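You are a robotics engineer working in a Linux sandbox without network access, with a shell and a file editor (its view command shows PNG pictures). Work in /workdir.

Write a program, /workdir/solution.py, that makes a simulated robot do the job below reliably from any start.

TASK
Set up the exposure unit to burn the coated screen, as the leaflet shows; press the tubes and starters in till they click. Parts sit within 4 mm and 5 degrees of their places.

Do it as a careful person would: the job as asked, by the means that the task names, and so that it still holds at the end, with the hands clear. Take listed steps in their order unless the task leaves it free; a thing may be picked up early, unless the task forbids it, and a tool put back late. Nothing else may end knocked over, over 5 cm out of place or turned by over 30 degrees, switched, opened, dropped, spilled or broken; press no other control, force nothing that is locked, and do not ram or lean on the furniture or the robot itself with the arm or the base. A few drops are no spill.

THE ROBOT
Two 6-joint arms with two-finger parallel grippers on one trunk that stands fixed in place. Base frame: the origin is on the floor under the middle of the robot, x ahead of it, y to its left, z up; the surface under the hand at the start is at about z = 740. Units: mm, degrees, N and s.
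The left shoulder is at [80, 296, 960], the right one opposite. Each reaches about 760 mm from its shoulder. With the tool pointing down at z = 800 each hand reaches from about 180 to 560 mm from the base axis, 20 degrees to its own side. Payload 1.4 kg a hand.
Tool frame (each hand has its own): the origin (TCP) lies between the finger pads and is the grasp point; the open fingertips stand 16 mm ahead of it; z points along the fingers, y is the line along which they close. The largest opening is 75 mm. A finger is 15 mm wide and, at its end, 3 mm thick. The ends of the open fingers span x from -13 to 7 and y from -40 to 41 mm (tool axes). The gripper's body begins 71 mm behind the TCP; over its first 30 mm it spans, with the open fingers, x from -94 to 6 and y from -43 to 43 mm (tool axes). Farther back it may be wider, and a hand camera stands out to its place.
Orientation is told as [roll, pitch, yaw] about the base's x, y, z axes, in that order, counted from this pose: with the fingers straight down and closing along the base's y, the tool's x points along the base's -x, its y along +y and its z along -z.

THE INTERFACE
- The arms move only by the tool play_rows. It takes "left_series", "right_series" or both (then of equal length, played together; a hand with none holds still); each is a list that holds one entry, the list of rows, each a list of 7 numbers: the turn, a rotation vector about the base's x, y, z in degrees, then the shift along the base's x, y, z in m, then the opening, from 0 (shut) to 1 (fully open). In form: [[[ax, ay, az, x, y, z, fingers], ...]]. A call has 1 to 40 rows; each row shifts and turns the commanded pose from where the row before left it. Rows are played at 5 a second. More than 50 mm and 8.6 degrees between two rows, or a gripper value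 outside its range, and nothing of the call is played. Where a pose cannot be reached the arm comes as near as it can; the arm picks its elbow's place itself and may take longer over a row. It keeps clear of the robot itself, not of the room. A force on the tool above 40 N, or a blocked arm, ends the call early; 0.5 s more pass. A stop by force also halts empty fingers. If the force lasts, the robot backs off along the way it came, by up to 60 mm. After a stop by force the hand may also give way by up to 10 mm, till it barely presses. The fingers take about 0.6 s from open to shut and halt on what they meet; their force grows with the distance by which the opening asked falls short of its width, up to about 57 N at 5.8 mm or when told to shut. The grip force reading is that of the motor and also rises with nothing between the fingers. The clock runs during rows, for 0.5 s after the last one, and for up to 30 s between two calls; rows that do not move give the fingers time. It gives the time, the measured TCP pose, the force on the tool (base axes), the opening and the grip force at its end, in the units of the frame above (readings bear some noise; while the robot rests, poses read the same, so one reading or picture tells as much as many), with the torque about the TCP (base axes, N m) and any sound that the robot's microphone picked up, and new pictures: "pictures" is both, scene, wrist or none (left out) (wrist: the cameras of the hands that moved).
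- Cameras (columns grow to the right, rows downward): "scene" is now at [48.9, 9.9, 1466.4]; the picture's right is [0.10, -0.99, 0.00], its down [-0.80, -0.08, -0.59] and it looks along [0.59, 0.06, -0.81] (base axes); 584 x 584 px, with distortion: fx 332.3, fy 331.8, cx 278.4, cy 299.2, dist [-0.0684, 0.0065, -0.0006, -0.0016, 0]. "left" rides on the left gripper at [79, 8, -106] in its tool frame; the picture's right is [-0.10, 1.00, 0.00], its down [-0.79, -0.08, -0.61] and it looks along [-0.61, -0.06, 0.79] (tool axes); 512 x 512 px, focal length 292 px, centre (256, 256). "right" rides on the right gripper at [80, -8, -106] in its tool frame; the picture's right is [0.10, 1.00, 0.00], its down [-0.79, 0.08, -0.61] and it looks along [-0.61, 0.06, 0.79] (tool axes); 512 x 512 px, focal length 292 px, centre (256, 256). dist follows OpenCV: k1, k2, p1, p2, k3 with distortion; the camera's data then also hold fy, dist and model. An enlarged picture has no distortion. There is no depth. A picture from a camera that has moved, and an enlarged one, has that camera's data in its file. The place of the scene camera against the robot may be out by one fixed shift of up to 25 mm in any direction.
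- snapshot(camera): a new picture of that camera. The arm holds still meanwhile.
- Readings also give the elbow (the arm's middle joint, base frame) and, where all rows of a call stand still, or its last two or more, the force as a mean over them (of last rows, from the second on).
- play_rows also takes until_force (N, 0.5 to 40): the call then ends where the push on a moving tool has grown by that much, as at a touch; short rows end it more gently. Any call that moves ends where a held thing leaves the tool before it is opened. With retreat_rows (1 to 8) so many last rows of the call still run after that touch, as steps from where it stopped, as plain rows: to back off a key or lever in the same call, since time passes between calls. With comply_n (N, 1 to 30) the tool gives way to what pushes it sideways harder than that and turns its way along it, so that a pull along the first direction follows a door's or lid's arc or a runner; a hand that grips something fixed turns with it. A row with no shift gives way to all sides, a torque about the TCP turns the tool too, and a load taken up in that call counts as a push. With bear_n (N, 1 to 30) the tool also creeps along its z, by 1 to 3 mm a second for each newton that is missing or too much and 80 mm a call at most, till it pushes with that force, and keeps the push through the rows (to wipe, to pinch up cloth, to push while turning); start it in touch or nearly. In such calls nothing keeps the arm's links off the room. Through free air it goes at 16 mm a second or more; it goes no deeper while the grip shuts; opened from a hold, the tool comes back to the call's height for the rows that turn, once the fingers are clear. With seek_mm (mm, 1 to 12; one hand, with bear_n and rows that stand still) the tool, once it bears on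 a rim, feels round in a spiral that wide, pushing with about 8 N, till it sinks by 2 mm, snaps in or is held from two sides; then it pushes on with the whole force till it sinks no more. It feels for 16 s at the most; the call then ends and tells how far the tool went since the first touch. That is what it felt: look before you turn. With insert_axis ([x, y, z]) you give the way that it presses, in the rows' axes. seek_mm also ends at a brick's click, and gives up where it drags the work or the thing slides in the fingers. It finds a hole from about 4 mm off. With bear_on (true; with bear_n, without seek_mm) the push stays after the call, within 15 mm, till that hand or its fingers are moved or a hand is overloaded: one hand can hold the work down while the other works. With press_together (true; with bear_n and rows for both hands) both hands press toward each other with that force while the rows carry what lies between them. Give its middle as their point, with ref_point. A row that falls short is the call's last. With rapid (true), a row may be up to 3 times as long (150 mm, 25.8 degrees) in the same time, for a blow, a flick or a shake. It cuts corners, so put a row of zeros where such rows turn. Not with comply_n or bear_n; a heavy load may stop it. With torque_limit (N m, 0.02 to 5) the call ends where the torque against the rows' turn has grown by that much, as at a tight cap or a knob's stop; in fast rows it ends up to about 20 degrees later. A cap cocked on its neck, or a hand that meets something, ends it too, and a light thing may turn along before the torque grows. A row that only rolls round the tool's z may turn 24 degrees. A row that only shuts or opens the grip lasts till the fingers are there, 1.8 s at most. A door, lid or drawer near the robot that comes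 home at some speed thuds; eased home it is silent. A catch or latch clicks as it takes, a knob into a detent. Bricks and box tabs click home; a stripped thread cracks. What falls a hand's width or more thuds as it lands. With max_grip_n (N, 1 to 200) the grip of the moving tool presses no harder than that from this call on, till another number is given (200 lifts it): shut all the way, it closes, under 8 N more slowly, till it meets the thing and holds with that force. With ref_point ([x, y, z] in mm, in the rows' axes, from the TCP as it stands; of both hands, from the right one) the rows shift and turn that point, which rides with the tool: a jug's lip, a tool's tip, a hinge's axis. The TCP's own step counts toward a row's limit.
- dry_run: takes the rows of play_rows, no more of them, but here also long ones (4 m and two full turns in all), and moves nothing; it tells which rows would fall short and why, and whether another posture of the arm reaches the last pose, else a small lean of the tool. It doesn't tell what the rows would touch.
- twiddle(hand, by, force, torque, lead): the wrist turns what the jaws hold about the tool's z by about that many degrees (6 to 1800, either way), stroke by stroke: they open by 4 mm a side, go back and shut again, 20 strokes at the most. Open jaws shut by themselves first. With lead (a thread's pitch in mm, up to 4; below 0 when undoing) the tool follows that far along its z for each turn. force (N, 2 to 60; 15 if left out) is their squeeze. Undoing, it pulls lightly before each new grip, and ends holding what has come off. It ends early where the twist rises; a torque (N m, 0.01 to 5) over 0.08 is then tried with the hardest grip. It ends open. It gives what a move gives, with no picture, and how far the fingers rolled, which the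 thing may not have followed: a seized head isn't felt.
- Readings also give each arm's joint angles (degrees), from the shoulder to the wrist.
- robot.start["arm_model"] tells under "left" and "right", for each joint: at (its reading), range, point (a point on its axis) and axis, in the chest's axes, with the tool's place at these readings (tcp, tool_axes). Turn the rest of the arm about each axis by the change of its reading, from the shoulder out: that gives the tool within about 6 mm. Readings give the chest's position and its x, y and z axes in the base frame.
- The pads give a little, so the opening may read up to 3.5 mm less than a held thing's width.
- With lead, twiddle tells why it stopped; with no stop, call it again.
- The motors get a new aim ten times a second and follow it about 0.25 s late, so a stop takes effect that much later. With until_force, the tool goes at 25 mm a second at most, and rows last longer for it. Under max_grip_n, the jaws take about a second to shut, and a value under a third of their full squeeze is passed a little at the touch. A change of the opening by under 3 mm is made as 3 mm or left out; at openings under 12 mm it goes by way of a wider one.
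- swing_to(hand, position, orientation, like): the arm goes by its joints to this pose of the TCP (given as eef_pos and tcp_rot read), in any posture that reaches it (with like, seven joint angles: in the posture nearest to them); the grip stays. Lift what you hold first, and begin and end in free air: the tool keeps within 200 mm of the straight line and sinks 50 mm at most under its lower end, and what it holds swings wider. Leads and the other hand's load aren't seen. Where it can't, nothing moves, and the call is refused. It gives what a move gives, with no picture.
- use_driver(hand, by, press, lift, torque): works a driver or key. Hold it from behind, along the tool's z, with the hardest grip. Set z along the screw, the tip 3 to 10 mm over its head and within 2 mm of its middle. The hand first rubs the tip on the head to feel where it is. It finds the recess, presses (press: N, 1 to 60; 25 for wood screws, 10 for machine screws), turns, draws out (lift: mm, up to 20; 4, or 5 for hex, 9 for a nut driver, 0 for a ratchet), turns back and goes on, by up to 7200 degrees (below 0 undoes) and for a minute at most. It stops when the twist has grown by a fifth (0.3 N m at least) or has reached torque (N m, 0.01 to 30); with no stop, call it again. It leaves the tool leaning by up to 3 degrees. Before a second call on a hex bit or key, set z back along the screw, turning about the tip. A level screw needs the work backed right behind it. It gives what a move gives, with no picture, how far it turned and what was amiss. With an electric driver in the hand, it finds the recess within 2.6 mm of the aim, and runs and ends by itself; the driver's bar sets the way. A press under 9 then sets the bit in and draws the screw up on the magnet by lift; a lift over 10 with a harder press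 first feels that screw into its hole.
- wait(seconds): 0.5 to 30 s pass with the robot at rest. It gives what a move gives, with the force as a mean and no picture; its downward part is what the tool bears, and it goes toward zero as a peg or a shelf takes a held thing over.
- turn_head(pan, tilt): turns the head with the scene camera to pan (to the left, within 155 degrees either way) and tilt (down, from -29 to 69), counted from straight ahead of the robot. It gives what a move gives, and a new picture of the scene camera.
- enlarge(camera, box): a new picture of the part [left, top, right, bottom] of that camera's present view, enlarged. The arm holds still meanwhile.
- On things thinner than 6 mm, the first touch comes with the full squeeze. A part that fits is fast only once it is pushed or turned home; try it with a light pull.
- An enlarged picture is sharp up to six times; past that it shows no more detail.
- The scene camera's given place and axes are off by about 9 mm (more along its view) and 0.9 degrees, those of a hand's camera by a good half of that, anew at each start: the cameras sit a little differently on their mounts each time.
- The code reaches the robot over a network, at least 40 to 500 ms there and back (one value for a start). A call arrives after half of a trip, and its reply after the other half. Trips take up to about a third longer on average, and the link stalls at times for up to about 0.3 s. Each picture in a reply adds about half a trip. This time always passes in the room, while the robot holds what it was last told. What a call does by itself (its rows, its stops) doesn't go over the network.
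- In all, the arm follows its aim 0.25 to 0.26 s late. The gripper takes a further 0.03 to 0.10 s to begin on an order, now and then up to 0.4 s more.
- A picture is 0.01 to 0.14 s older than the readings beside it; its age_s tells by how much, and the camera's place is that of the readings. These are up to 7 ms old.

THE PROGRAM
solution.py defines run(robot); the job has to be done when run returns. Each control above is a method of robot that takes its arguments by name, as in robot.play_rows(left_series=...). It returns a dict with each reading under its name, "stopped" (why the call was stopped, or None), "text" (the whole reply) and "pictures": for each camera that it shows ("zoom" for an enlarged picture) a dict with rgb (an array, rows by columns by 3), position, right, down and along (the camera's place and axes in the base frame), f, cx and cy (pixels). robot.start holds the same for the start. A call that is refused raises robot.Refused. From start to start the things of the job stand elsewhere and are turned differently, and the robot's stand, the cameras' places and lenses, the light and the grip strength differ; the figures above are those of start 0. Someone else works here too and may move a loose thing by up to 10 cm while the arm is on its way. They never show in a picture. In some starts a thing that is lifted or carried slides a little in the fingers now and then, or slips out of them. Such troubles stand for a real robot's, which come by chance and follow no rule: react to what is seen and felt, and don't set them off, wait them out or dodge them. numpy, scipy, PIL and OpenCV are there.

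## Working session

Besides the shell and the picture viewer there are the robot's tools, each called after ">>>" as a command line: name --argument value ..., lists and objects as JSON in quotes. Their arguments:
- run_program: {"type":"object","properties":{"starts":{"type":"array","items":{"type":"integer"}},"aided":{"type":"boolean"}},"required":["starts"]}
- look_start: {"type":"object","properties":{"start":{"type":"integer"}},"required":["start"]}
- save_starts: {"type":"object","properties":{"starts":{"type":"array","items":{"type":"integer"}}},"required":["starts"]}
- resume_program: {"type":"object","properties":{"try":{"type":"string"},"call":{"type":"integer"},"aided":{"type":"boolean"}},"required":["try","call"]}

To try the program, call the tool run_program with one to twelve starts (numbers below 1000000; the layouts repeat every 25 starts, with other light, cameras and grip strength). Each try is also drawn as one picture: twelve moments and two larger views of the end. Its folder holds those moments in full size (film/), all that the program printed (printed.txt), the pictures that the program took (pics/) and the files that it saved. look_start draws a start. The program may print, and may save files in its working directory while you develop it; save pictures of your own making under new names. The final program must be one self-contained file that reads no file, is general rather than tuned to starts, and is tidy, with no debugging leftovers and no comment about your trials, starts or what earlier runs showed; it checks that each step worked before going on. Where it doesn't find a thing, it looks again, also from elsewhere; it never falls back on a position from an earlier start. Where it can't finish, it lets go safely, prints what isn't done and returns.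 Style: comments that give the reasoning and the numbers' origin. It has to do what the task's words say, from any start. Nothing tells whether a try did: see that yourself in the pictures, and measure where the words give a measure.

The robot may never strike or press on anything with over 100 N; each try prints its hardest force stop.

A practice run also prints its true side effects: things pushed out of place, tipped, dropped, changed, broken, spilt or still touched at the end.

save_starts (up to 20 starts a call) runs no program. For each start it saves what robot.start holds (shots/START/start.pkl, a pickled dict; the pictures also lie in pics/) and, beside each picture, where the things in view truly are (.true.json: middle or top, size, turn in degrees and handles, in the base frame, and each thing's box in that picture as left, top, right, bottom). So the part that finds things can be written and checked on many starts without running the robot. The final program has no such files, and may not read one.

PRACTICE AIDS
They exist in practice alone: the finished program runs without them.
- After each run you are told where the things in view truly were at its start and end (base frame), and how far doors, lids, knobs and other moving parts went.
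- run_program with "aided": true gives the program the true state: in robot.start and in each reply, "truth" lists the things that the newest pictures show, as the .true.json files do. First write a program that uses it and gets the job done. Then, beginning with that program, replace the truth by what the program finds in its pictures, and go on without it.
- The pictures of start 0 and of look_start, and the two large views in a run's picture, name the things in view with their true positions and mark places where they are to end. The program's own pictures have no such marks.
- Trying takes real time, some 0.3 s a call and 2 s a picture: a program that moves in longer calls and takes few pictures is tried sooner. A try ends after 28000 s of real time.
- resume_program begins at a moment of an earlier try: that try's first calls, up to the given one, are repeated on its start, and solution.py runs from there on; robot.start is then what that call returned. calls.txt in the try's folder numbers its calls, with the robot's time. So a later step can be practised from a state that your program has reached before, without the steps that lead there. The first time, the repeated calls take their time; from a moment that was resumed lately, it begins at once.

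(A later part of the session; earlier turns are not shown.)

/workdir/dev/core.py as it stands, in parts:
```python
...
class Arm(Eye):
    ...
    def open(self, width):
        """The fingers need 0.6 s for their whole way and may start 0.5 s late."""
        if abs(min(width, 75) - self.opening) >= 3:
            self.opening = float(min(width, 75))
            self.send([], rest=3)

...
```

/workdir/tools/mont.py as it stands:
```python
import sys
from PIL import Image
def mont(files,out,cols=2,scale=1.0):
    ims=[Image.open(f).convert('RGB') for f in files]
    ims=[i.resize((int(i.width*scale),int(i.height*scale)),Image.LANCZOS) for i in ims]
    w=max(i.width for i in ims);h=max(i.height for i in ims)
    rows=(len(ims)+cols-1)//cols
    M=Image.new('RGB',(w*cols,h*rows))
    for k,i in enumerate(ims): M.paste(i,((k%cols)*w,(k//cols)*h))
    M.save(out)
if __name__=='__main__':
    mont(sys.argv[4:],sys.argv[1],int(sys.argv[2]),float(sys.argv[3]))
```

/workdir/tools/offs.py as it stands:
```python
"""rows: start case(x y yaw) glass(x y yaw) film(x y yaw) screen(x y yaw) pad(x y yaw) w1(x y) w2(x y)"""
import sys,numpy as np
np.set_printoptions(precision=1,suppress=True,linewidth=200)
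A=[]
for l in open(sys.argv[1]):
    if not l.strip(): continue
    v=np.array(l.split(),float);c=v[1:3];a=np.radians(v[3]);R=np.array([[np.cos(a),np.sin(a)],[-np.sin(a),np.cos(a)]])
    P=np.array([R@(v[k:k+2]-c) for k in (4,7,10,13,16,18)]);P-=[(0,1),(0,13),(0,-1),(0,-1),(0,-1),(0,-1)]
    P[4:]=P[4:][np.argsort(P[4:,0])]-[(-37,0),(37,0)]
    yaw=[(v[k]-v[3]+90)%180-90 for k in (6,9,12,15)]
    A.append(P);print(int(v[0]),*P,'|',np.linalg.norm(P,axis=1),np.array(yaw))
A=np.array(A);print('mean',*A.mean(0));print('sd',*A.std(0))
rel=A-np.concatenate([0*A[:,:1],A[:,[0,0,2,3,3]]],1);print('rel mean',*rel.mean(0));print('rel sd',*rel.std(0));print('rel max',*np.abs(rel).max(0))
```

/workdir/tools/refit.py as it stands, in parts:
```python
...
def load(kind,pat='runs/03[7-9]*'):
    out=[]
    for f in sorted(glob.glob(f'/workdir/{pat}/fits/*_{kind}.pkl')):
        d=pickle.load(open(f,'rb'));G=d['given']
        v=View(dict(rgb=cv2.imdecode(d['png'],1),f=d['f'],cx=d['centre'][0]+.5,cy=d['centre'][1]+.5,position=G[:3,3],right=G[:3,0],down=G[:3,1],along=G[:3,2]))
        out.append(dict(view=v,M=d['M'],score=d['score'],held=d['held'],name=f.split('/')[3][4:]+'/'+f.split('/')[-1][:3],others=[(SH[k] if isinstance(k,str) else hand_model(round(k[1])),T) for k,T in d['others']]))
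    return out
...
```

View /workdir/runs/074_start9011/film.png

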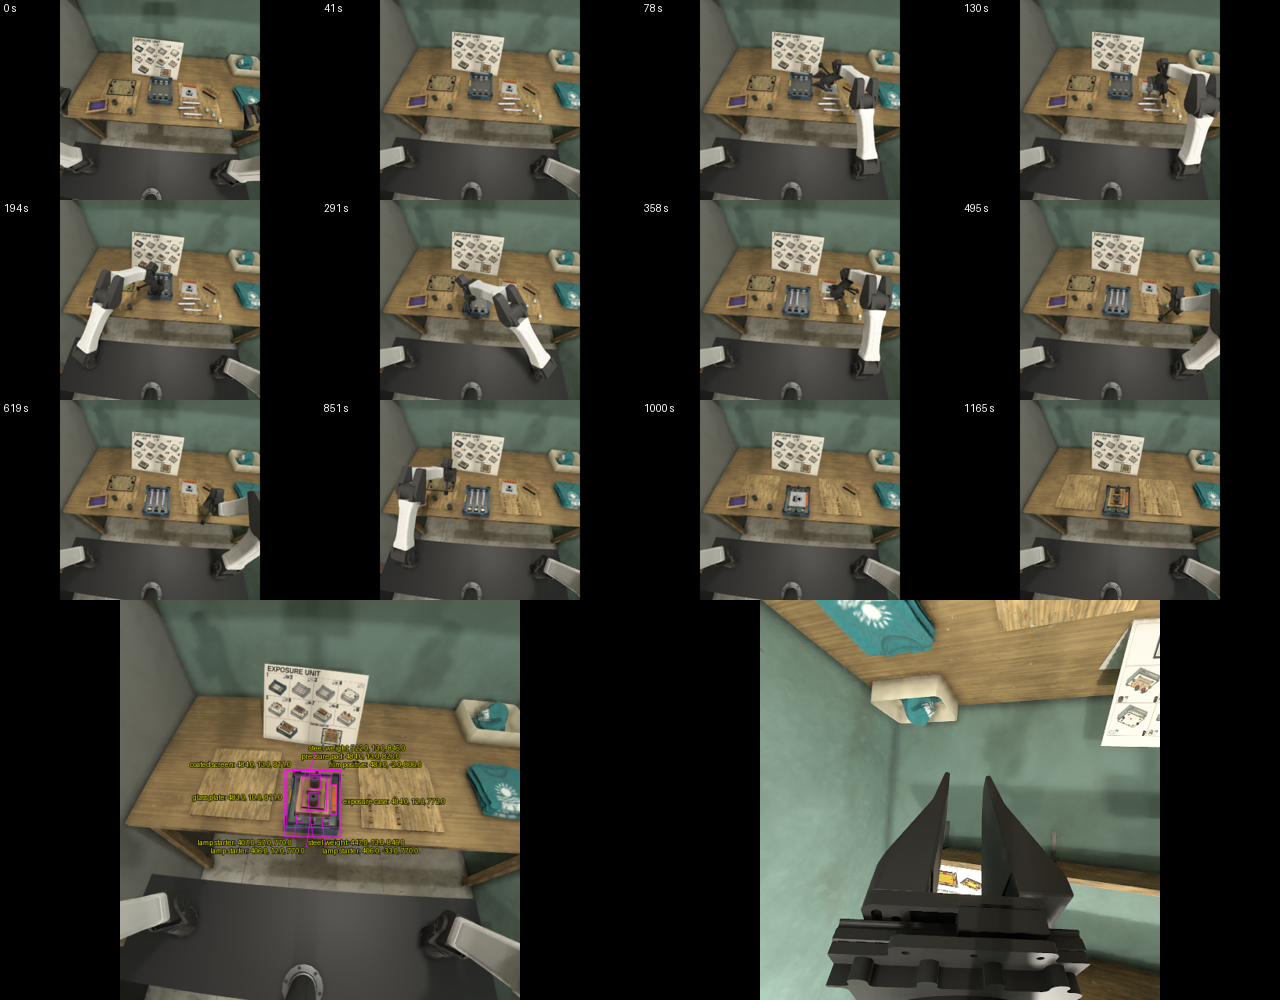

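```bash
cd /workdir && awk '$2>600 && $2<900 {printf "%s:%.0f:%s ", $1,$2,substr($4,1,1)}' runs/074_start9011/calls.txt; echo; python - <<'EOF'
import json,glob
for f in sorted(glob.glob('/workdir/runs/074_start9011/pics/*.json')):
    n=int(f.split('/')[-1][:3])
    if 380<n<560:
        j=json.load(open(f)); print(f.split('/')[-1][:-5], [round(v) for v in j['position']], end=' | ')
EOF
```

```text
317:600:p 318:602:p 319:603:p 320:604:p 321:605:p 322:606:p 323:607:p 324:608:p 325:609:e 326:613:p 327:619:p 328:619:e 329:621:p 330:621:e 331:623:p 332:624:p 333:625:p 334:627:p 335:628:p 336:629:p 337:638:p 338:639:p 339:640:p 340:641:p 341:642:p 342:643:p 343:644:p 344:646:p 345:647:p 346:647:e 347:651:p 348:652:e 349:653:p 350:653:e 351:654:p 352:655:p 353:656:p 354:659:p 355:660:p 356:661:p 357:661:e 358:669:p 359:669:s 360:671:p 361:671:s 362:672:p 363:673:p 364:674:p 365:675:p 366:676:p 367:677:p 368:680:p 369:682:p 370:684:p 371:687:p 372:689:p 373:692:p 374:694:p 375:696:p 376:699:p 377:701:p 378:702:p 379:703:p 380:704:p 381:705:p 382:706:p 383:707:p 384:708:p 385:709:p 386:711:p 387:712:p 388:713:p 389:721:p 390:721:e 391:723:p 392:723:e 393:724:p 394:725:p 395:726:p 396:728:p 397:730:p 398:730:p 399:735:p 400:736:p 401:737:p 402:738:p 403:739:p 404:740:p 405:740:p 406:742:p 407:743:p 408:744:p 409:745:e 410:751:p 411:751:e 412:753:p 413:753:e 414:754:p 415:755:p 416:756:p 417:759:p 418:760:p 419:761:p 420:768:p 421:769:p 422:770:p 423:771:p 424:772:p 425:773:p 426:774:p 427:776:p 428:777:p 429:777:e 430:783:p 431:784:e 432:785:p 433:785:e 434:786:p 435:787:p 436:788:p 437:791:p 438:792:p 439:793:p 440:793:e 441:799:p 442:799:e 443:801:p 444:801:e 445:802:p 446:803:p 447:804:p 448:805:p 449:806:p 450:809:p 451:811:p 452:814:p 453:816:p 454:818:p 455:821:p 456:823:p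 457:826:p 458:828:p 459:830:p 460:832:p 461:832:p 462:834:p 463:835:p 464:836:p 465:837:p 466:842:p 467:844:p 468:850:p 469:850:e 470:851:p 471:852:e 472:853:p 473:854:p 474:855:p 475:856:p 476:857:p 477:858:p 478:860:p 479:861:p 480:862:p 481:864:p 482:868:p 483:868:e 484:871:p 485:872:s 486:875:p 487:877:p 488:877:e 489:879:p 490:879:e 491:880:p 492:881:p 493:882:p 494:884:p 495:886:p 496:887:p 497:887:e 498:893:p 499:893:e 500:895:p 501:895:s 502:897:p 503:898:p 504:899:p 505:900:p 
384_zoom [479, -351, 957] | 386_zoom [420, -467, 930] | 389_zoom [421, -477, 886] | 396_zoom [420, -476, 894] | 398_right [312, -27, 908] | 400_right [312, -26, 894] | 430_zoom [427, -402, 918] | 432_zoom [430, -404, 886] | 450_zoom [516, -299, 894] | 452_zoom [457, -422, 957] | 454_zoom [456, -416, 924] | 471_zoom [326, -134, 818] | 473_zoom [364, -297, 931] | 475_zoom [368, -298, 897] | 482_zoom [370, -298, 910] | 484_zoom [320, -69, 915] | 486_zoom [319, -72, 903] | 512_zoom [499, 229, 852] | 514_zoom [511, 230, 824] | 527_zoom [402, 185, 939] | 529_left [474, 325, 924] | 532_zoom [527, 226, 852] | 534_zoom [537, 226, 824] | 541_zoom [531, 228, 826] | 543_zoom [401, 154, 896] | 545_left [403, 147, 886] | 557_zoom [403, 166, 909] | 
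```

```bash
cd /workdir && P=runs/074_start9011/pics; python tools/mont.py v/a.png 4 0.7 $P/{398_right,400_right,452_zoom,454_zoom,471_zoom,473_zoom,484_zoom,486_zoom,512_zoom,514_zoom,527_zoom,529_left}.png
```

```text
(no output)
```

View /workdir/v/a.png

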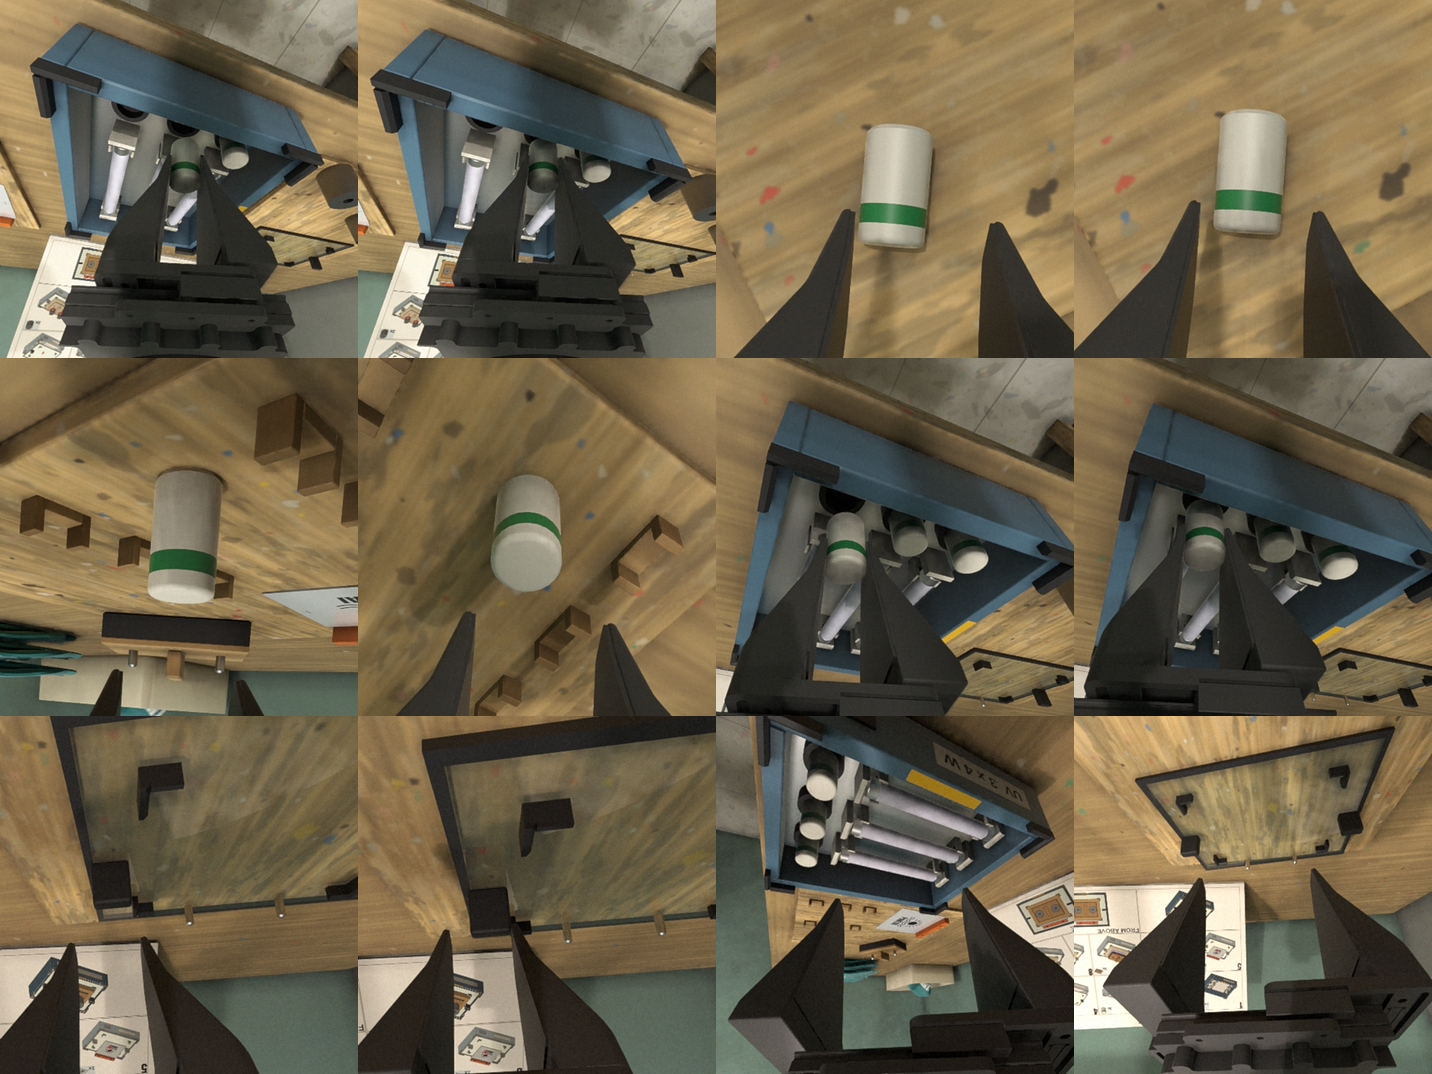

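>>> run_program --starts '[20000,21001,22002,23011,24012,25014,26015,27018,28019,29021,30022,31023]'

```text
start 20000: the program ran to its end; ended at 948 s after 587 calls; force stops 0; side effects: none; picture: runs/075_start20000/film.png
truly, at the start (base frame, mm): exposure case middle [482.0, 80.0, 772.0], turned -161.0 degrees; glass plate middle [542.0, 378.0, 764.0], turned -81.0 degrees; film positive middle [558.0, -153.0, 755.0], turned -71.0 degrees; coated screen middle [361.0, 467.0, 759.0], turned -94.0 degrees; pressure pad middle [647.0, -349.0, 771.0], turned -160.0 degrees; steel weight middle [377.0, 355.0, 767.0], turned 18.0 degrees; steel weight middle [309.0, 309.0, 767.0], turned -22.0 degrees; lamp tube middle [324.0, -204.0, 761.0], turned -89.0 degrees; lamp starter middle [303.0, -395.0, 759.0], turned -23.0 degrees; lamp tube middle [372.0, -204.0, 761.0], turned -89.0 degrees; lamp starter middle [403.0, -432.0, 755.0], turned -117.0 degrees; lamp tube middle [328.0, -304.0, 757.0], turned 176.0 degrees; lamp starter middle [488.0, -304.0, 759.0], turned -102.0 degrees; glass board middle [457.0, 415.0, 744.0], turned -94.0 degrees; lamp board middle [465.0, -268.0, 750.0], turned -89.0 degrees; folded teal t-shirt middle [505.0, -679.0, 792.0], turned -90.0 degrees
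truly, at the end (base frame, mm): exposure case middle [390.0, 70.0, 772.0], turned -155.0 degrees; glass plate middle [391.0, 69.0, 811.0], turned -155.0 degrees; film positive middle [397.0, 59.0, 806.0], turned -155.0 degrees; coated screen middle [390.0, 71.0, 811.0], turned -155.0 degrees; pressure pad middle [392.0, 70.0, 826.0], turned -156.0 degrees; steel weight middle [425.0, 86.0, 845.0], turned 47.0 degrees; steel weight middle [358.0, 54.0, 845.0], turned -148.0 degrees; lamp starter middle [301.0, 77.0, 770.0], turned -145.0 degrees; lamp tube middle [394.0, 120.0, 768.0], turned -155.0 degrees; lamp starter middle [339.0, -4.0, 770.0], turned -112.0 degrees; lamp tube middle [432.0, 39.0, 768.0], turned -155.0 degrees; lamp starter middle [320.0, 36.0, 770.0], turned -146.0 degrees
Trying again: the case is not where it was
The exposure unit is set up.

start 21001: the program ran to its end; ended at 913 s after 590 calls; force stops 0; side effects: none; picture: runs/075_start21001/film.png
truly, at the start (base frame, mm): exposure case middle [474.0, -16.0, 772.0], turned -16.0 degrees; glass plate middle [544.0, 308.0, 764.0], turned -88.0 degrees; film positive middle [579.0, -224.0, 755.0], turned 173.0 degrees; coated screen middle [363.0, 426.0, 759.0], turned 178.0 degrees; pressure pad middle [600.0, -438.0, 772.0], turned -148.0 degrees; steel weight middle [311.0, 208.0, 767.0], turned -141.0 degrees; steel weight middle [371.0, 179.0, 767.0], turned 159.0 degrees; lamp tube middle [337.0, -255.0, 761.0], turned -91.0 degrees; lamp starter middle [431.0, -274.0, 759.0], turned 68.0 degrees; lamp tube middle [385.0, -256.0, 761.0], turned -91.0 degrees; lamp starter middle [406.0, -557.0, 750.0], turned -82.0 degrees; lamp tube middle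 [508.0, -452.0, 757.0], turned 91.0 degrees; lamp starter middle [361.0, -458.0, 759.0], turned 14.0 degrees; lamp board middle [477.0, -322.0, 750.0], turned -91.0 degrees; glass board middle [469.0, 306.0, 744.0], turned -88.0 degrees
truly, at the end (base frame, mm): exposure case middle [474.0, -16.0, 772.0], turned -16.0 degrees; glass plate middle [474.0, -16.0, 811.0], turned -15.0 degrees; film positive middle [478.0, -5.0, 806.0], turned -14.0 degrees; coated screen middle [474.0, -18.0, 811.0], turned 164.0 degrees; pressure pad middle [474.0, -19.0, 826.0], turned -17.0 degrees; steel weight middle [510.0, -30.0, 845.0], turned 159.0 degrees; steel weight middle [439.0, -8.0, 845.0], turned 171.0 degrees; lamp tube middle [463.0, 35.0, 768.0], turned 164.0 degrees; lamp starter middle [538.0, -80.0, 770.0], turned 24.0 degrees; lamp tube middle [439.0, -52.0, 768.0], turned 164.0 degrees; lamp tube middle [451.0, -9.0, 768.0], turned 164.0 degrees
Trying again: something has slipped out of the left hand
The exposure unit is set up.

start 22002: the program ran to its end; ended at 1205 s after 689 calls; force stops 0; side effects: none; picture: runs/075_start22002/film.png
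truly, at the start (base frame, mm): exposure case middle [492.0, 116.0, 772.0], turned 150.0 degrees; glass plate middle [621.0, 473.0, 764.0], turned 155.0 degrees; film positive middle [563.0, -170.0, 755.0], turned -90.0 degrees; coated screen middle [347.0, 504.0, 759.0], turned 102.0 degrees; pressure pad middle [682.0, -324.0, 770.0], turned 141.0 degrees; steel weight middle [419.0, 307.0, 767.0], turned -83.0 degrees; steel weight middle [295.0, 316.0, 767.0], turned -62.0 degrees; lamp tube middle [344.0, -178.0, 761.0], turned -90.0 degrees; lamp starter middle [465.0, -217.0, 759.0], turned 62.0 degrees; lamp tube middle [392.0, -179.0, 761.0], turned -90.0 degrees; lamp starter middle [403.0, -380.0, 759.0], turned 171.0 degrees; lamp tube middle [508.0, -315.0, 757.0], turned -118.0 degrees; lamp starter middle [423.0, -319.0, 759.0], turned -9.0 degrees; glass board middle [454.0, 438.0, 744.0], turned -89.0 degrees; lamp board middle [484.0, -244.0, 750.0], turned -90.0 degrees; folded teal t-shirt middle [505.0, -629.0, 792.0], turned -90.0 degrees
truly, at the end (base frame, mm): exposure case middle [492.0, 116.0, 772.0], turned 150.0 degrees; glass plate middle [492.0, 116.0, 811.0], turned 150.0 degrees; film positive middle [486.0, 107.0, 806.0], turned 150.0 degrees; coated screen middle [493.0, 118.0, 811.0], turned -30.0 degrees; pressure pad middle [493.0, 119.0, 826.0], turned -30.0 degrees; steel weight middle [525.0, 101.0, 845.0], turned -38.0 degrees; steel weight middle [462.0, 137.0, 845.0], turned -53.0 degrees; lamp starter middle [402.0, 116.0, 770.0], turned -157.0 degrees; lamp starter middle [447.0, 193.0, 770.0], turned -91.0 degrees; lamp starter middle [425.0, 155.0, 770.0], turned -48.0 degrees
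Trying again: the right arm was stopped
Trying again: something has slipped out of the right hand
Trying again: something has slipped out of the right hand
The exposure unit is set up.

start 23011: the program ran to its end; ended at 1062 s after 637 calls; force stops 0; side effects: none; picture: runs/075_start23011/film.png
truly, at the start (base frame, mm): exposure case middle [627.0, -7.0, 772.0], turned -180.0 degrees; glass plate middle [652.0, 316.0, 764.0], turned -90.0 degrees; film positive middle [650.0, -243.0, 755.0], turned -96.0 degrees; coated screen middle [453.0, 454.0, 759.0], turned -76.0 degrees; pressure pad middle [651.0, -419.0, 772.0], turned -127.0 degrees; steel weight middle [487.0, 327.0, 767.0], turned -177.0 degrees; steel weight middle [421.0, 200.0, 767.0], turned -97.0 degrees; lamp tube middle [436.0, -247.0, 761.0], turned -90.0 degrees; lamp starter middle [443.0, -399.0, 759.0], turned 75.0 degrees; lamp tube middle [485.0, -208.0, 760.0], turned -83.0 degrees; lamp starter middle [393.0, -438.0, 755.0], turned 168.0 degrees; lamp tube middle [532.0, -246.0, 761.0], turned -90.0 degrees; lamp starter middle [480.0, -358.0, 759.0], turned 90.0 degrees; glass board middle [577.0, 317.0, 744.0], turned -90.0 degrees; lamp board middle [577.0, -311.0, 750.0], turned -90.0 degrees
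truly, at the end (base frame, mm): exposure case middle [505.0, -25.0, 772.0], turned 179.0 degrees; glass plate middle [505.0, -26.0, 811.0], turned 178.0 degrees; film positive middle [506.0, -38.0, 806.0], turned 177.0 degrees; coated screen middle [505.0, -24.0, 811.0], turned 177.0 degrees; pressure pad middle [505.0, -24.0, 826.0], turned -2.0 degrees; steel weight middle [469.0, -23.0, 845.0], turned 178.0 degrees; steel weight middle [542.0, -26.0, 845.0], turned -38.0 degrees; lamp starter middle [426.0, -69.0, 770.0], turned 22.0 degrees; lamp tube middle [530.0, 18.0, 768.0], turned 179.0 degrees; lamp starter middle [427.0, -24.0, 770.0], turned 54.0 degrees; lamp starter middle [429.0, 21.0, 770.0], turned -44.0 degrees
The exposure unit is set up.

start 24012: the program ran to its end; ended at 1061 s after 702 calls; force stops 0; side effects: none; picture: runs/075_start24012/film.png
truly, at the start (base frame, mm): exposure case middle [583.0, 64.0, 772.0], turned 25.0 degrees; glass plate middle [729.0, 437.0, 764.0], turned -104.0 degrees; film positive middle [632.0, -171.0, 755.0], turned -159.0 degrees; coated screen middle [530.0, 483.0, 759.0], turned 95.0 degrees; pressure pad middle [755.0, -372.0, 771.0], turned -43.0 degrees; steel weight middle [500.0, 350.0, 767.0], turned -64.0 degrees; steel weight middle [416.0, 293.0, 767.0], turned 4.0 degrees; lamp tube middle [429.0, -220.0, 761.0], turned -90.0 degrees; lamp starter middle [614.0, -432.0, 759.0], turned 68.0 degrees; lamp tube middle [479.0, -259.0, 760.0], turned 84.0 degrees; lamp starter middle [413.0, -336.0, 759.0], turned 128.0 degrees; lamp tube middle [524.0, -431.0, 757.0], turned 75.0 degrees; lamp starter middle [457.0, -525.0, 750.0], turned -100.0 degrees; lamp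 board middle [570.0, -285.0, 750.0], turned -90.0 degrees; folded teal t-shirt middle [605.0, -679.0, 792.0], turned -90.0 degrees
truly, at the end (base frame, mm): exposure case middle [510.0, 106.0, 772.0], turned 15.0 degrees; glass plate middle [509.0, 106.0, 811.0], turned 15.0 degrees; film positive middle [507.0, 118.0, 806.0], turned 16.0 degrees; coated screen middle [510.0, 105.0, 811.0], turned 16.0 degrees; pressure pad middle [511.0, 105.0, 826.0], turned 17.0 degrees; steel weight middle [475.0, 94.0, 845.0], turned -33.0 degrees; steel weight middle [547.0, 115.0, 845.0], turned 20.0 degrees; lamp tube middle [498.0, 57.0, 768.0], turned -165.0 degrees; lamp starter middle [573.0, 170.0, 770.0], turned 23.0 degrees; lamp tube middle [475.0, 144.0, 768.0], turned 15.0 degrees; lamp starter middle [585.0, 127.0, 770.0], turned -72.0 degrees
Trying again: the fingers missed the tube
The exposure unit is set up.

start 25014: the program ran to its end; ended at 962 s after 657 calls; force stops 0; side effects: none; picture: runs/075_start25014/film.png
truly, at the start (base frame, mm): exposure case middle [532.0, 58.0, 772.0], turned -141.0 degrees; glass plate middle [639.0, 433.0, 764.0], turned 73.0 degrees; film positive middle [610.0, -200.0, 755.0], turned -99.0 degrees; coated screen middle [421.0, 507.0, 759.0], turned 162.0 degrees; pressure pad middle [676.0, -381.0, 772.0], turned 83.0 degrees; steel weight middle [446.0, 247.0, 767.0], turned -172.0 degrees; steel weight middle [354.0, 328.0, 767.0], turned -121.0 degrees; lamp tube middle [385.0, -241.0, 757.0], turned -157.0 degrees; lamp starter middle [341.0, -454.0, 750.0], turned -98.0 degrees; lamp tube middle [503.0, -421.0, 757.0], turned -93.0 degrees; lamp starter middle [506.0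, -183.0, 759.0], turned 70.0 degrees; lamp tube middle [471.0, -221.0, 761.0], turned -90.0 degrees; lamp starter middle [382.0, -375.0, 759.0], turned -37.0 degrees; lamp board middle [515.0, -286.0, 750.0], turned -90.0 degrees; folded teal t-shirt middle [555.0, -679.0, 792.0], turned -90.0 degrees; folded teal t-shirt middle [562.0, -673.0, 771.0], turned -89.0 degrees
truly, at the end (base frame, mm): exposure case middle [457.0, 100.0, 772.0], turned -165.0 degrees; glass plate middle [457.0, 99.0, 811.0], turned -166.0 degrees; film positive middle [461.0, 88.0, 806.0], turned -166.0 degrees; coated screen middle [457.0, 101.0, 811.0], turned -166.0 degrees; pressure pad middle [458.0, 100.0, 826.0], turned -166.0 degrees; steel weight middle [422.0, 90.0, 845.0], turned -9.0 degrees; steel weight middle [494.0, 108.0, 845.0], turned -97.0 degrees; lamp starter middle [393.0, 35.0, 770.0], turned -167.0 degrees; lamp starter middle [370.0, 122.0, 770.0], turned -165.0 degrees
The exposure unit is set up.

start 26015: the program ran to its end; ended at 999 s after 665 calls; force stops 0; side effects: none; picture: runs/075_start26015/film.png
truly, at the start (base frame, mm): exposure case middle [529.0, 8.0, 772.0], turned -101.0 degrees; glass plate middle [726.0, 397.0, 764.0], turned 160.0 degrees; film positive middle [662.0, -249.0, 755.0], turned -96.0 degrees; coated screen middle [480.0, 448.0, 759.0], turned -124.0 degrees; pressure pad middle [726.0, -400.0, 772.0], turned -166.0 degrees; steel weight middle [545.0, 206.0, 767.0], turned -68.0 degrees; steel weight middle [634.0, 244.0, 767.0], turned -74.0 degrees; lamp tube middle [443.0, -237.0, 761.0], turned -96.0 degrees; lamp starter middle [451.0, -556.0, 750.0], turned -76.0 degrees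; lamp tube middle [580.0, -390.0, 757.0], turned -91.0 degrees; lamp starter middle [508.0, -452.0, 759.0], turned 112.0 degrees; lamp tube middle [538.0, -247.0, 761.0], turned -96.0 degrees; lamp starter middle [447.0, -393.0, 759.0], turned 172.0 degrees; glass board middle [587.0, 325.0, 744.0], turned -91.0 degrees; lamp board middle [576.0, -316.0, 750.0], turned -96.0 degrees
truly, at the end (base frame, mm): exposure case middle [476.0, 26.0, 772.0], turned -90.0 degrees; glass plate middle [478.0, 25.0, 811.0], turned -90.0 degrees; film positive middle [490.0, 25.0, 806.0], turned -90.0 degrees; coated screen middle [476.0, 25.0, 811.0], turned 90.0 degrees; pressure pad middle [476.0, 26.0, 826.0], turned -90.0 degrees; steel weight middle [475.0, 63.0, 845.0], turned -144.0 degrees; steel weight middle [475.0, -11.0, 845.0], turned -128.0 degrees; lamp tube middle [432.0, 50.0, 768.0], turned -90.0 degrees; lamp starter middle [432.0, -52.0, 770.0], turned -101.0 degrees
The exposure unit is set up.

start 27018: the program ran to its end; ended at 1060 s after 689 calls; force stops 0; side effects: none; picture: runs/075_start27018/film.png
truly, at the start (base frame, mm): exposure case middle [593.0, 6.0, 772.0], turned -109.0 degrees; glass plate middle [693.0, 362.0, 764.0], turned -170.0 degrees; film positive middle [614.0, -261.0, 755.0], turned 42.0 degrees; coated screen middle [415.0, 444.0, 759.0], turned 57.0 degrees; pressure pad middle [712.0, -433.0, 770.0], turned -156.0 degrees; steel weight middle [487.0, 189.0, 767.0], turned 84.0 degrees; steel weight middle [400.0, 200.0, 767.0], turned 123.0 degrees; lamp tube middle [373.0, -301.0, 761.0], turned -87.0 degrees; lamp starter middle [389.0, -493.0, 759.0], turned -34.0 degrees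; lamp tube middle [500.0, -247.0, 757.0], turned 99.0 degrees; lamp starter middle [315.0, -275.0, 750.0], turned -157.0 degrees; lamp tube middle [543.0, -449.0, 757.0], turned 74.0 degrees; lamp starter middle [432.0, -455.0, 759.0], turned -39.0 degrees; lamp board middle [517.0, -359.0, 750.0], turned -87.0 degrees; glass board middle [521.0, 334.0, 744.0], turned -91.0 degrees; folded teal t-shirt middle [555.0, -729.0, 792.0], turned -90.0 degrees
truly, at the end (base frame, mm): exposure case middle [442.0, 42.0, 772.0], turned -85.0 degrees; glass plate middle [444.0, 42.0, 811.0], turned -85.0 degrees; film positive middle [456.0, 43.0, 806.0], turned -85.0 degrees; coated screen middle [442.0, 42.0, 811.0], turned -85.0 degrees; pressure pad middle [442.0, 42.0, 826.0], turned -85.0 degrees; steel weight middle [444.0, 6.0, 845.0], turned -44.0 degrees; steel weight middle [438.0, 78.0, 845.0], turned 133.0 degrees; lamp starter middle [406.0, -40.0, 770.0], turned 12.0 degrees; lamp tube middle [396.0, 62.0, 768.0], turned -85.0 degrees; lamp tube middle [486.0, 70.0, 768.0], turned -85.0 degrees
Trying again: the case is not where it was
The exposure unit is set up.

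start 28019: the program ran to its end; ended at 1224 s after 778 calls; force stops 0; side effects: none; picture: runs/075_start28019/film.png
truly, at the start (base frame, mm): exposure case middle [543.0, 107.0, 772.0], turned 86.0 degrees; glass plate middle [610.0, 502.0, 764.0], turned -85.0 degrees; film positive middle [555.0, -186.0, 755.0], turned -97.0 degrees; coated screen middle [374.0, 433.0, 759.0], turned 176.0 degrees; pressure pad middle [594.0, -349.0, 772.0], turned -60.0 degrees; steel weight middle [427.0, 322.0, 767.0], turned 87.0 degrees; steel weight middle [347.0, 311.0, 767.0], turned 46.0 degrees; lamp tube middle [336.0, -168.0, 761.0], turned -97.0 degrees; lamp starter middle [309.0, -482.0, 750.0], turned 55.0 degrees; lamp tube middle [384.0, -174.0, 761.0], turned -97.0 degrees; lamp starter middle [467.0, -335.0, 759.0], turned 111.0 degrees; lamp tube middle [432.0, -180.0, 761.0], turned -97.0 degrees; lamp starter middle [303.0, -288.0, 759.0], turned 72.0 degrees; lamp board middle [467.0, -250.0, 750.0], turned -97.0 degrees; folded teal t-shirt middle [505.0, -629.0, 792.0], turned -90.0 degrees; folded teal t-shirt middle [512.0, -623.0, 771.0], turned -89.0 degrees
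truly, at the end (base frame, mm): exposure case middle [358.0, 153.0, 772.0], turned 97.0 degrees; glass plate middle [358.0, 152.0, 811.0], turned 97.0 degrees; film positive middle [346.0, 152.0, 806.0], turned 98.0 degrees; coated screen middle [361.0, 152.0, 811.0], turned 97.0 degrees; pressure pad middle [361.0, 152.0, 826.0], turned -83.0 degrees; steel weight middle [356.0, 188.0, 845.0], turned -76.0 degrees; steel weight middle [365.0, 116.0, 845.0], turned -136.0 degrees; lamp starter middle [303.0, 224.0, 770.0], turned 111.0 degrees; lamp tube middle [316.0, 123.0, 768.0], turned -82.0 degrees; lamp starter middle [392.0, 236.0, 770.0], turned -1.0 degrees; lamp tube middle [361.0, 129.0, 768.0], turned -83.0 degrees; lamp starter middle [347.0, 230.0, 770.0], turned -58.0 degrees
Trying again: the place for the tube cannot be seen
Trying again: something has slipped out of the left hand
The exposure unit is set up.

start 29021: the program ran to its end; ended at 1222 s after 721 calls; force stops 0; side effects: none; picture: runs/075_start29021/film.png
truly, at the start (base frame, mm): exposure case middle [519.0, 66.0, 772.0], turned 75.0 degrees; glass plate middle [670.0, 439.0, 764.0], turned 165.0 degrees; film positive middle [604.0, -182.0, 755.0], turned -85.0 degrees; coated screen middle [444.0, 486.0, 759.0], turned -36.0 degrees; pressure pad middle [779.0, -303.0, 763.0], turned -99.0 degrees; steel weight middle [425.0, 336.0, 767.0], turned 27.0 degrees; steel weight middle [358.0, 315.0, 767.0], turned 80.0 degrees; lamp tube middle [386.0, -210.0, 761.0], turned -85.0 degrees; lamp starter middle [559.0, -330.0, 759.0], turned -135.0 degrees; lamp tube middle [433.0, -206.0, 761.0], turned -85.0 degrees; lamp starter middle [386.0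, -409.0, 759.0], turned -58.0 degrees; lamp tube middle [481.0, -202.0, 761.0], turned -85.0 degrees; lamp starter middle [453.0, -319.0, 759.0], turned 152.0 degrees; glass board middle [520.0, 415.0, 744.0], turned -95.0 degrees; lamp board middle [531.0, -263.0, 750.0], turned -85.0 degrees; folded teal t-shirt middle [555.0, -679.0, 792.0], turned -90.0 degrees
truly, at the end (base frame, mm): exposure case middle [440.0, 107.0, 772.0], turned 87.0 degrees; glass plate middle [440.0, 106.0, 811.0], turned 87.0 degrees; film positive middle [428.0, 107.0, 806.0], turned 88.0 degrees; coated screen middle [442.0, 106.0, 811.0], turned -94.0 degrees; pressure pad middle [441.0, 107.0, 826.0], turned 86.0 degrees; steel weight middle [438.0, 71.0, 845.0], turned -171.0 degrees; steel weight middle [444.0, 144.0, 845.0], turned 76.0 degrees; lamp tube middle [482.0, 81.0, 768.0], turned -93.0 degrees; lamp starter middle [443.0, 185.0, 770.0], turned -71.0 degrees; lamp tube middle [438.0, 83.0, 768.0], turned -93.0 degrees; lamp starter middle [398.0, 187.0, 770.0], turned -119.0 degrees; lamp tube middle [393.0, 85.0, 768.0], turned 87.0 degrees
Trying again: the tube does not go in
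The exposure unit is set up.

start 30022: the program ran to its end; ended at 918 s after 654 calls; force stops 0; side effects: none; picture: runs/075_start30022/film.png
truly, at the start (base frame, mm): exposure case middle [471.0, 84.0, 772.0], turned 151.0 degrees; glass plate middle [629.0, 513.0, 764.0], turned -17.0 degrees; film positive middle [642.0, -174.0, 755.0], turned 89.0 degrees; coated screen middle [398.0, 544.0, 759.0], turned 102.0 degrees; pressure pad middle [659.0, -331.0, 772.0], turned 177.0 degrees; steel weight middle [450.0, 296.0, 767.0], turned -99.0 degrees; steel weight middle [354.0, 321.0, 767.0], turned -171.0 degrees; lamp tube middle [383.0, -171.0, 761.0], turned -91.0 degrees; lamp starter middle [312.0, -482.0, 750.0], turned -117.0 degrees; lamp tube middle [478.0, -228.0, 761.0], turned -95.0 degrees; lamp starter middle [411.0, -276.0, 759.0], turned -46.0 degrees; lamp tube middle [489.0, -350.0, 757.0], turned -177.0 degrees; lamp starter middle [605.0, -32.0, 750.0], turned -117.0 degrees; lamp board middle [522.0, -237.0, 750.0], turned -91.0 degrees; glass board middle [510.0, 440.0, 744.0], turned -92.0 degrees; folded teal t-shirt middle [555.0, -629.0, 792.0], turned -90.0 degrees
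truly, at the end (base frame, mm): exposure case middle [471.0, 84.0, 772.0], turned 151.0 degrees; glass plate middle [471.0, 83.0, 811.0], turned 151.0 degrees; film positive middle [466.0, 73.0, 806.0], turned 151.0 degrees; coated screen middle [472.0, 85.0, 811.0], turned -29.0 degrees; pressure pad middle [473.0, 85.0, 826.0], turned 150.0 degrees; steel weight middle [506.0, 67.0, 845.0], turned -85.0 degrees; steel weight middle [441.0, 103.0, 845.0], turned -157.0 degrees; lamp starter middle [403.0, 122.0, 770.0], turned -18.0 degrees; lamp starter middle [425.0, 161.0, 770.0], turned -129.0 degrees; lamp starter middle [381.0, 82.0, 770.0], turned -165.0 degrees
The exposure unit is set up.

start 31023: the program ran to its end; ended at 929 s after 601 calls; force stops 0; side effects: none; picture: runs/075_start31023/film.png
truly, at the start (base frame, mm): exposure case middle [463.0, -33.0, 772.0], turned 3.0 degrees; glass plate middle [550.0, 373.0, 764.0], turned -112.0 degrees; film positive middle [557.0, -240.0, 755.0], turned -129.0 degrees; coated screen middle [358.0, 297.0, 759.0], turned -82.0 degrees; pressure pad middle [628.0, -459.0, 772.0], turned 176.0 degrees; steel weight middle [349.0, 161.0, 767.0], turned 145.0 degrees; steel weight middle [545.0, 128.0, 767.0], turned -115.0 degrees; lamp tube middle [312.0, -273.0, 757.0], turned 89.0 degrees; lamp starter middle [526.0, -416.0, 759.0], turned 48.0 degrees; lamp tube middle [382.0, -318.0, 761.0], turned -90.0 degrees; lamp starter middle [426.0, -527.0, 759.0], turned 135.0 degrees; lamp tube middle [430.0, -318.0, 761.0], turned -90.0 degrees; lamp starter middle [438.0, -596.0, 750.0], turned -135.0 degrees; lamp board middle [475.0, -384.0, 750.0], turned -90.0 degrees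; glass board middle [463.0, 267.0, 744.0], turned -82.0 degrees; folded teal t-shirt middle [505.0, -779.0, 792.0], turned -90.0 degrees
truly, at the end (base frame, mm): exposure case middle [463.0, -33.0, 772.0], turned 3.0 degrees; glass plate middle [463.0, -32.0, 811.0], turned 3.0 degrees; film positive middle [463.0, -20.0, 806.0], turned 4.0 degrees; coated screen middle [463.0, -34.0, 811.0], turned -176.0 degrees; pressure pad middle [462.0, -34.0, 826.0], turned -176.0 degrees; steel weight middle [426.0, -36.0, 845.0], turned -136.0 degrees; steel weight middle [500.0, -31.0, 845.0], turned -109.0 degrees; lamp tube middle [437.0, 12.0, 768.0], turned 3.0 degrees; lamp tube middle [441.0, -78.0, 768.0], turned -177.0 degrees; lamp starter middle [539.0, 17.0, 770.0], turned -71.0 degrees
The exposure unit is set up.
```

```bash
cd /workdir && cat > /tmp/o75.txt <<'EOF'
20000 390 70 -155 391 69 -155 397 59 -155 390 71 -155 392 70 -156 425 86 358 54
21001 474 -16 -16 474 -16 -15 478 -5 -14 474 -18 164 474 -19 -17 510 -30 439 -8
22002 492 116 150 492 116 150 486 107 150 493 118 -30 493 119 -30 525 101 462 137
23011 505 -25 179 505 -26 178 506 -38 177 505 -24 177 505 -24 -2 469 -23 542 -26
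24012 510 106 15 509 106 15 507 118 16 510 105 16 511 105 17 475 94 547 115
25014 457 100 -165 457 99 -166 461 88 -166 457 101 -166 458 100 -166 422 90 494 108
26015 476 26 -90 478 25 -90 490 25 -90 476 25 90 476 26 -90 475 63 475 -11
27018 442 42 -85 444 42 -85 456 43 -85 442 42 -85 442 42 -85 444 6 438 78
28019 358 153 97 358 152 97 346 152 98 361 152 97 361 152 -83 356 188 365 116
29021 440 107 87 440 106 87 428 107 88 442 106 -94 441 107 86 438 71 444 144
30022 471 84 151 471 83 151 466 73 151 472 85 -29 473 85 150 506 67 441 103
31023 463 -33 3 463 -32 3 463 -20 4 463 -34 -176 462 -34 -176 426 -36 500 -31
EOF
python tools/offs.py /tmp/o75.txt | head -12; cmp solution.py runs/075_start22002/solution.py && echo same; cat runs/07[345]_*/printed.txt | sort | uniq -c; grep -l slipped runs/07[345]_*/printed.txt | wc -l; grep -l Trying runs/07[345]_*/printed.txt | wc -l
```

```text
20000 [-0.5  0.3] [-1.7 -0.1] [-0.4  0.1] [-1.8  1.8] [-1.5  1.3] [-1.2  2. ] | [0.6 1.7 0.4 2.6 2.  2.3] [ 0.  0.  0. -1.]
21001 [ 0. -1.] [ 0.8 -1.3] [ 0.6 -0.9] [ 0.8 -1.9] [ 1.2 -1. ] [ 1.5 -2.5] | [1.  1.6 1.1 2.1 1.5 2.9] [ 1.  2.  0. -1.]
22002 [ 0. -1.] [ 0.7 -2.2] [ 0.1 -1.2] [ 0.6 -2.1] [ 0.9 -2.5] [-0.5 -2.2] | [1.  2.3 1.2 2.2 2.7 2.2] [0. 0. 0. 0.]
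23011 [-0. -0.] [-1.2 -0. ] [0. 0.] [0. 0.] [-0.   1.4] [-1.  -0.4] | [0.  1.2 0.  0.  1.4 1. ] [-1. -2. -2. -1.]
24012 [-1.  -0.7] [ 0.2 -0.6] [-0.3  0. ] [ 0.7 -0.2] [ 0.1 -1.5] [1.1 0.1] | [1.2 0.7 0.3 0.7 1.5 1.1] [0. 1. 1. 2.]
25014 [ 0.3 -0. ] [-0.8 -0.4] [-0.3  0. ] [-1.   1.3] [-0.8  2.8] [-0.6  1.6] | [0.3 0.8 0.3 1.6 3.  1.7] [-1. -1. -1. -1.]
26015 [1. 1.] [1. 1.] [1. 1.] [0. 1.] [0. 0.] [ 0. -0.] | [1.4 1.4 1.4 1.  0.  0. ] [0. 0. 0. 0.]
27018 [0.2 1. ] [0.2 1. ] [0. 1.] [0. 1.] [0.8 0.2] [-1.  -0.1] | [1.  1.1 1.  1.  0.8 1. ] [0. 0. 0. 0.]
28019 [-1.  -0.9] [ 0.5 -1. ] [-1.4 -1.9] [-1.4 -1.9] [-0.6 -1.4] [-2.  -1.3] | [1.3 1.1 2.3 2.3 1.6 2.4] [0. 1. 0. 0.]
29021 [-1.  -1.1] [-0.6 -1. ] [-0.9 -1. ] [0.1 0. ] [0.9 1.1] [ 0.2 -1.1] | [1.5 1.2 1.4 0.1 1.5 1.1] [ 0.  1. -1. -1.]
30022 [-0.5 -0.1] [-1. -1.] [-0.4 -0.4] [-1.3 -0.8] [-1.9 -1.1] [-1.6 -1.1] | [0.5 1.4 0.5 1.5 2.2 1.9] [ 0.  0.  0. -1.]
31023 [ 0.1 -0. ] [ 0.7 -0. ] [-0.1  0. ] [-1.1  0.1] [-0.1 -0.1] [0.1 1.1] | [0.1 0.7 0.1 1.1 0.1 1.1] [0. 1. 1. 1.]
same
     36 The exposure unit is set up.
      5 Trying again: something has slipped out of the left hand
      4 Trying again: something has slipped out of the right hand
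      3 Trying again: the case is not where it was
      1 Trying again: the film is not where it was
      1 Trying again: the fingers missed the tube
      1 Trying again: the left arm is held up
      1 Trying again: the place for the tube cannot be seen
      1 Trying again: the right arm was stopped
      1 Trying again: the starter is not where it was
      1 Trying again: the tube does not go in
7
14
```

View /workdir/runs/075_start22002/film.png

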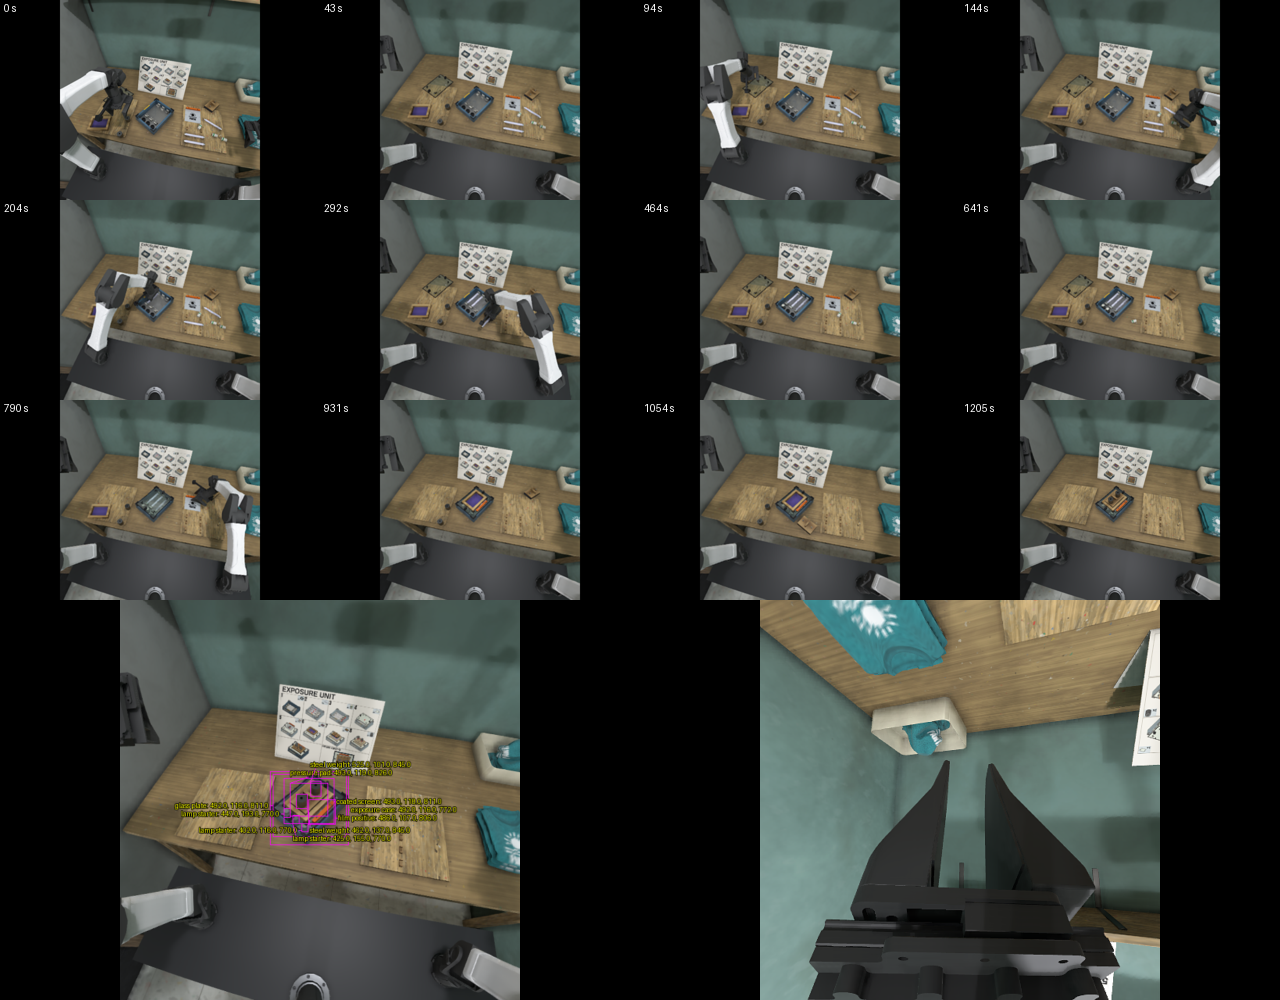

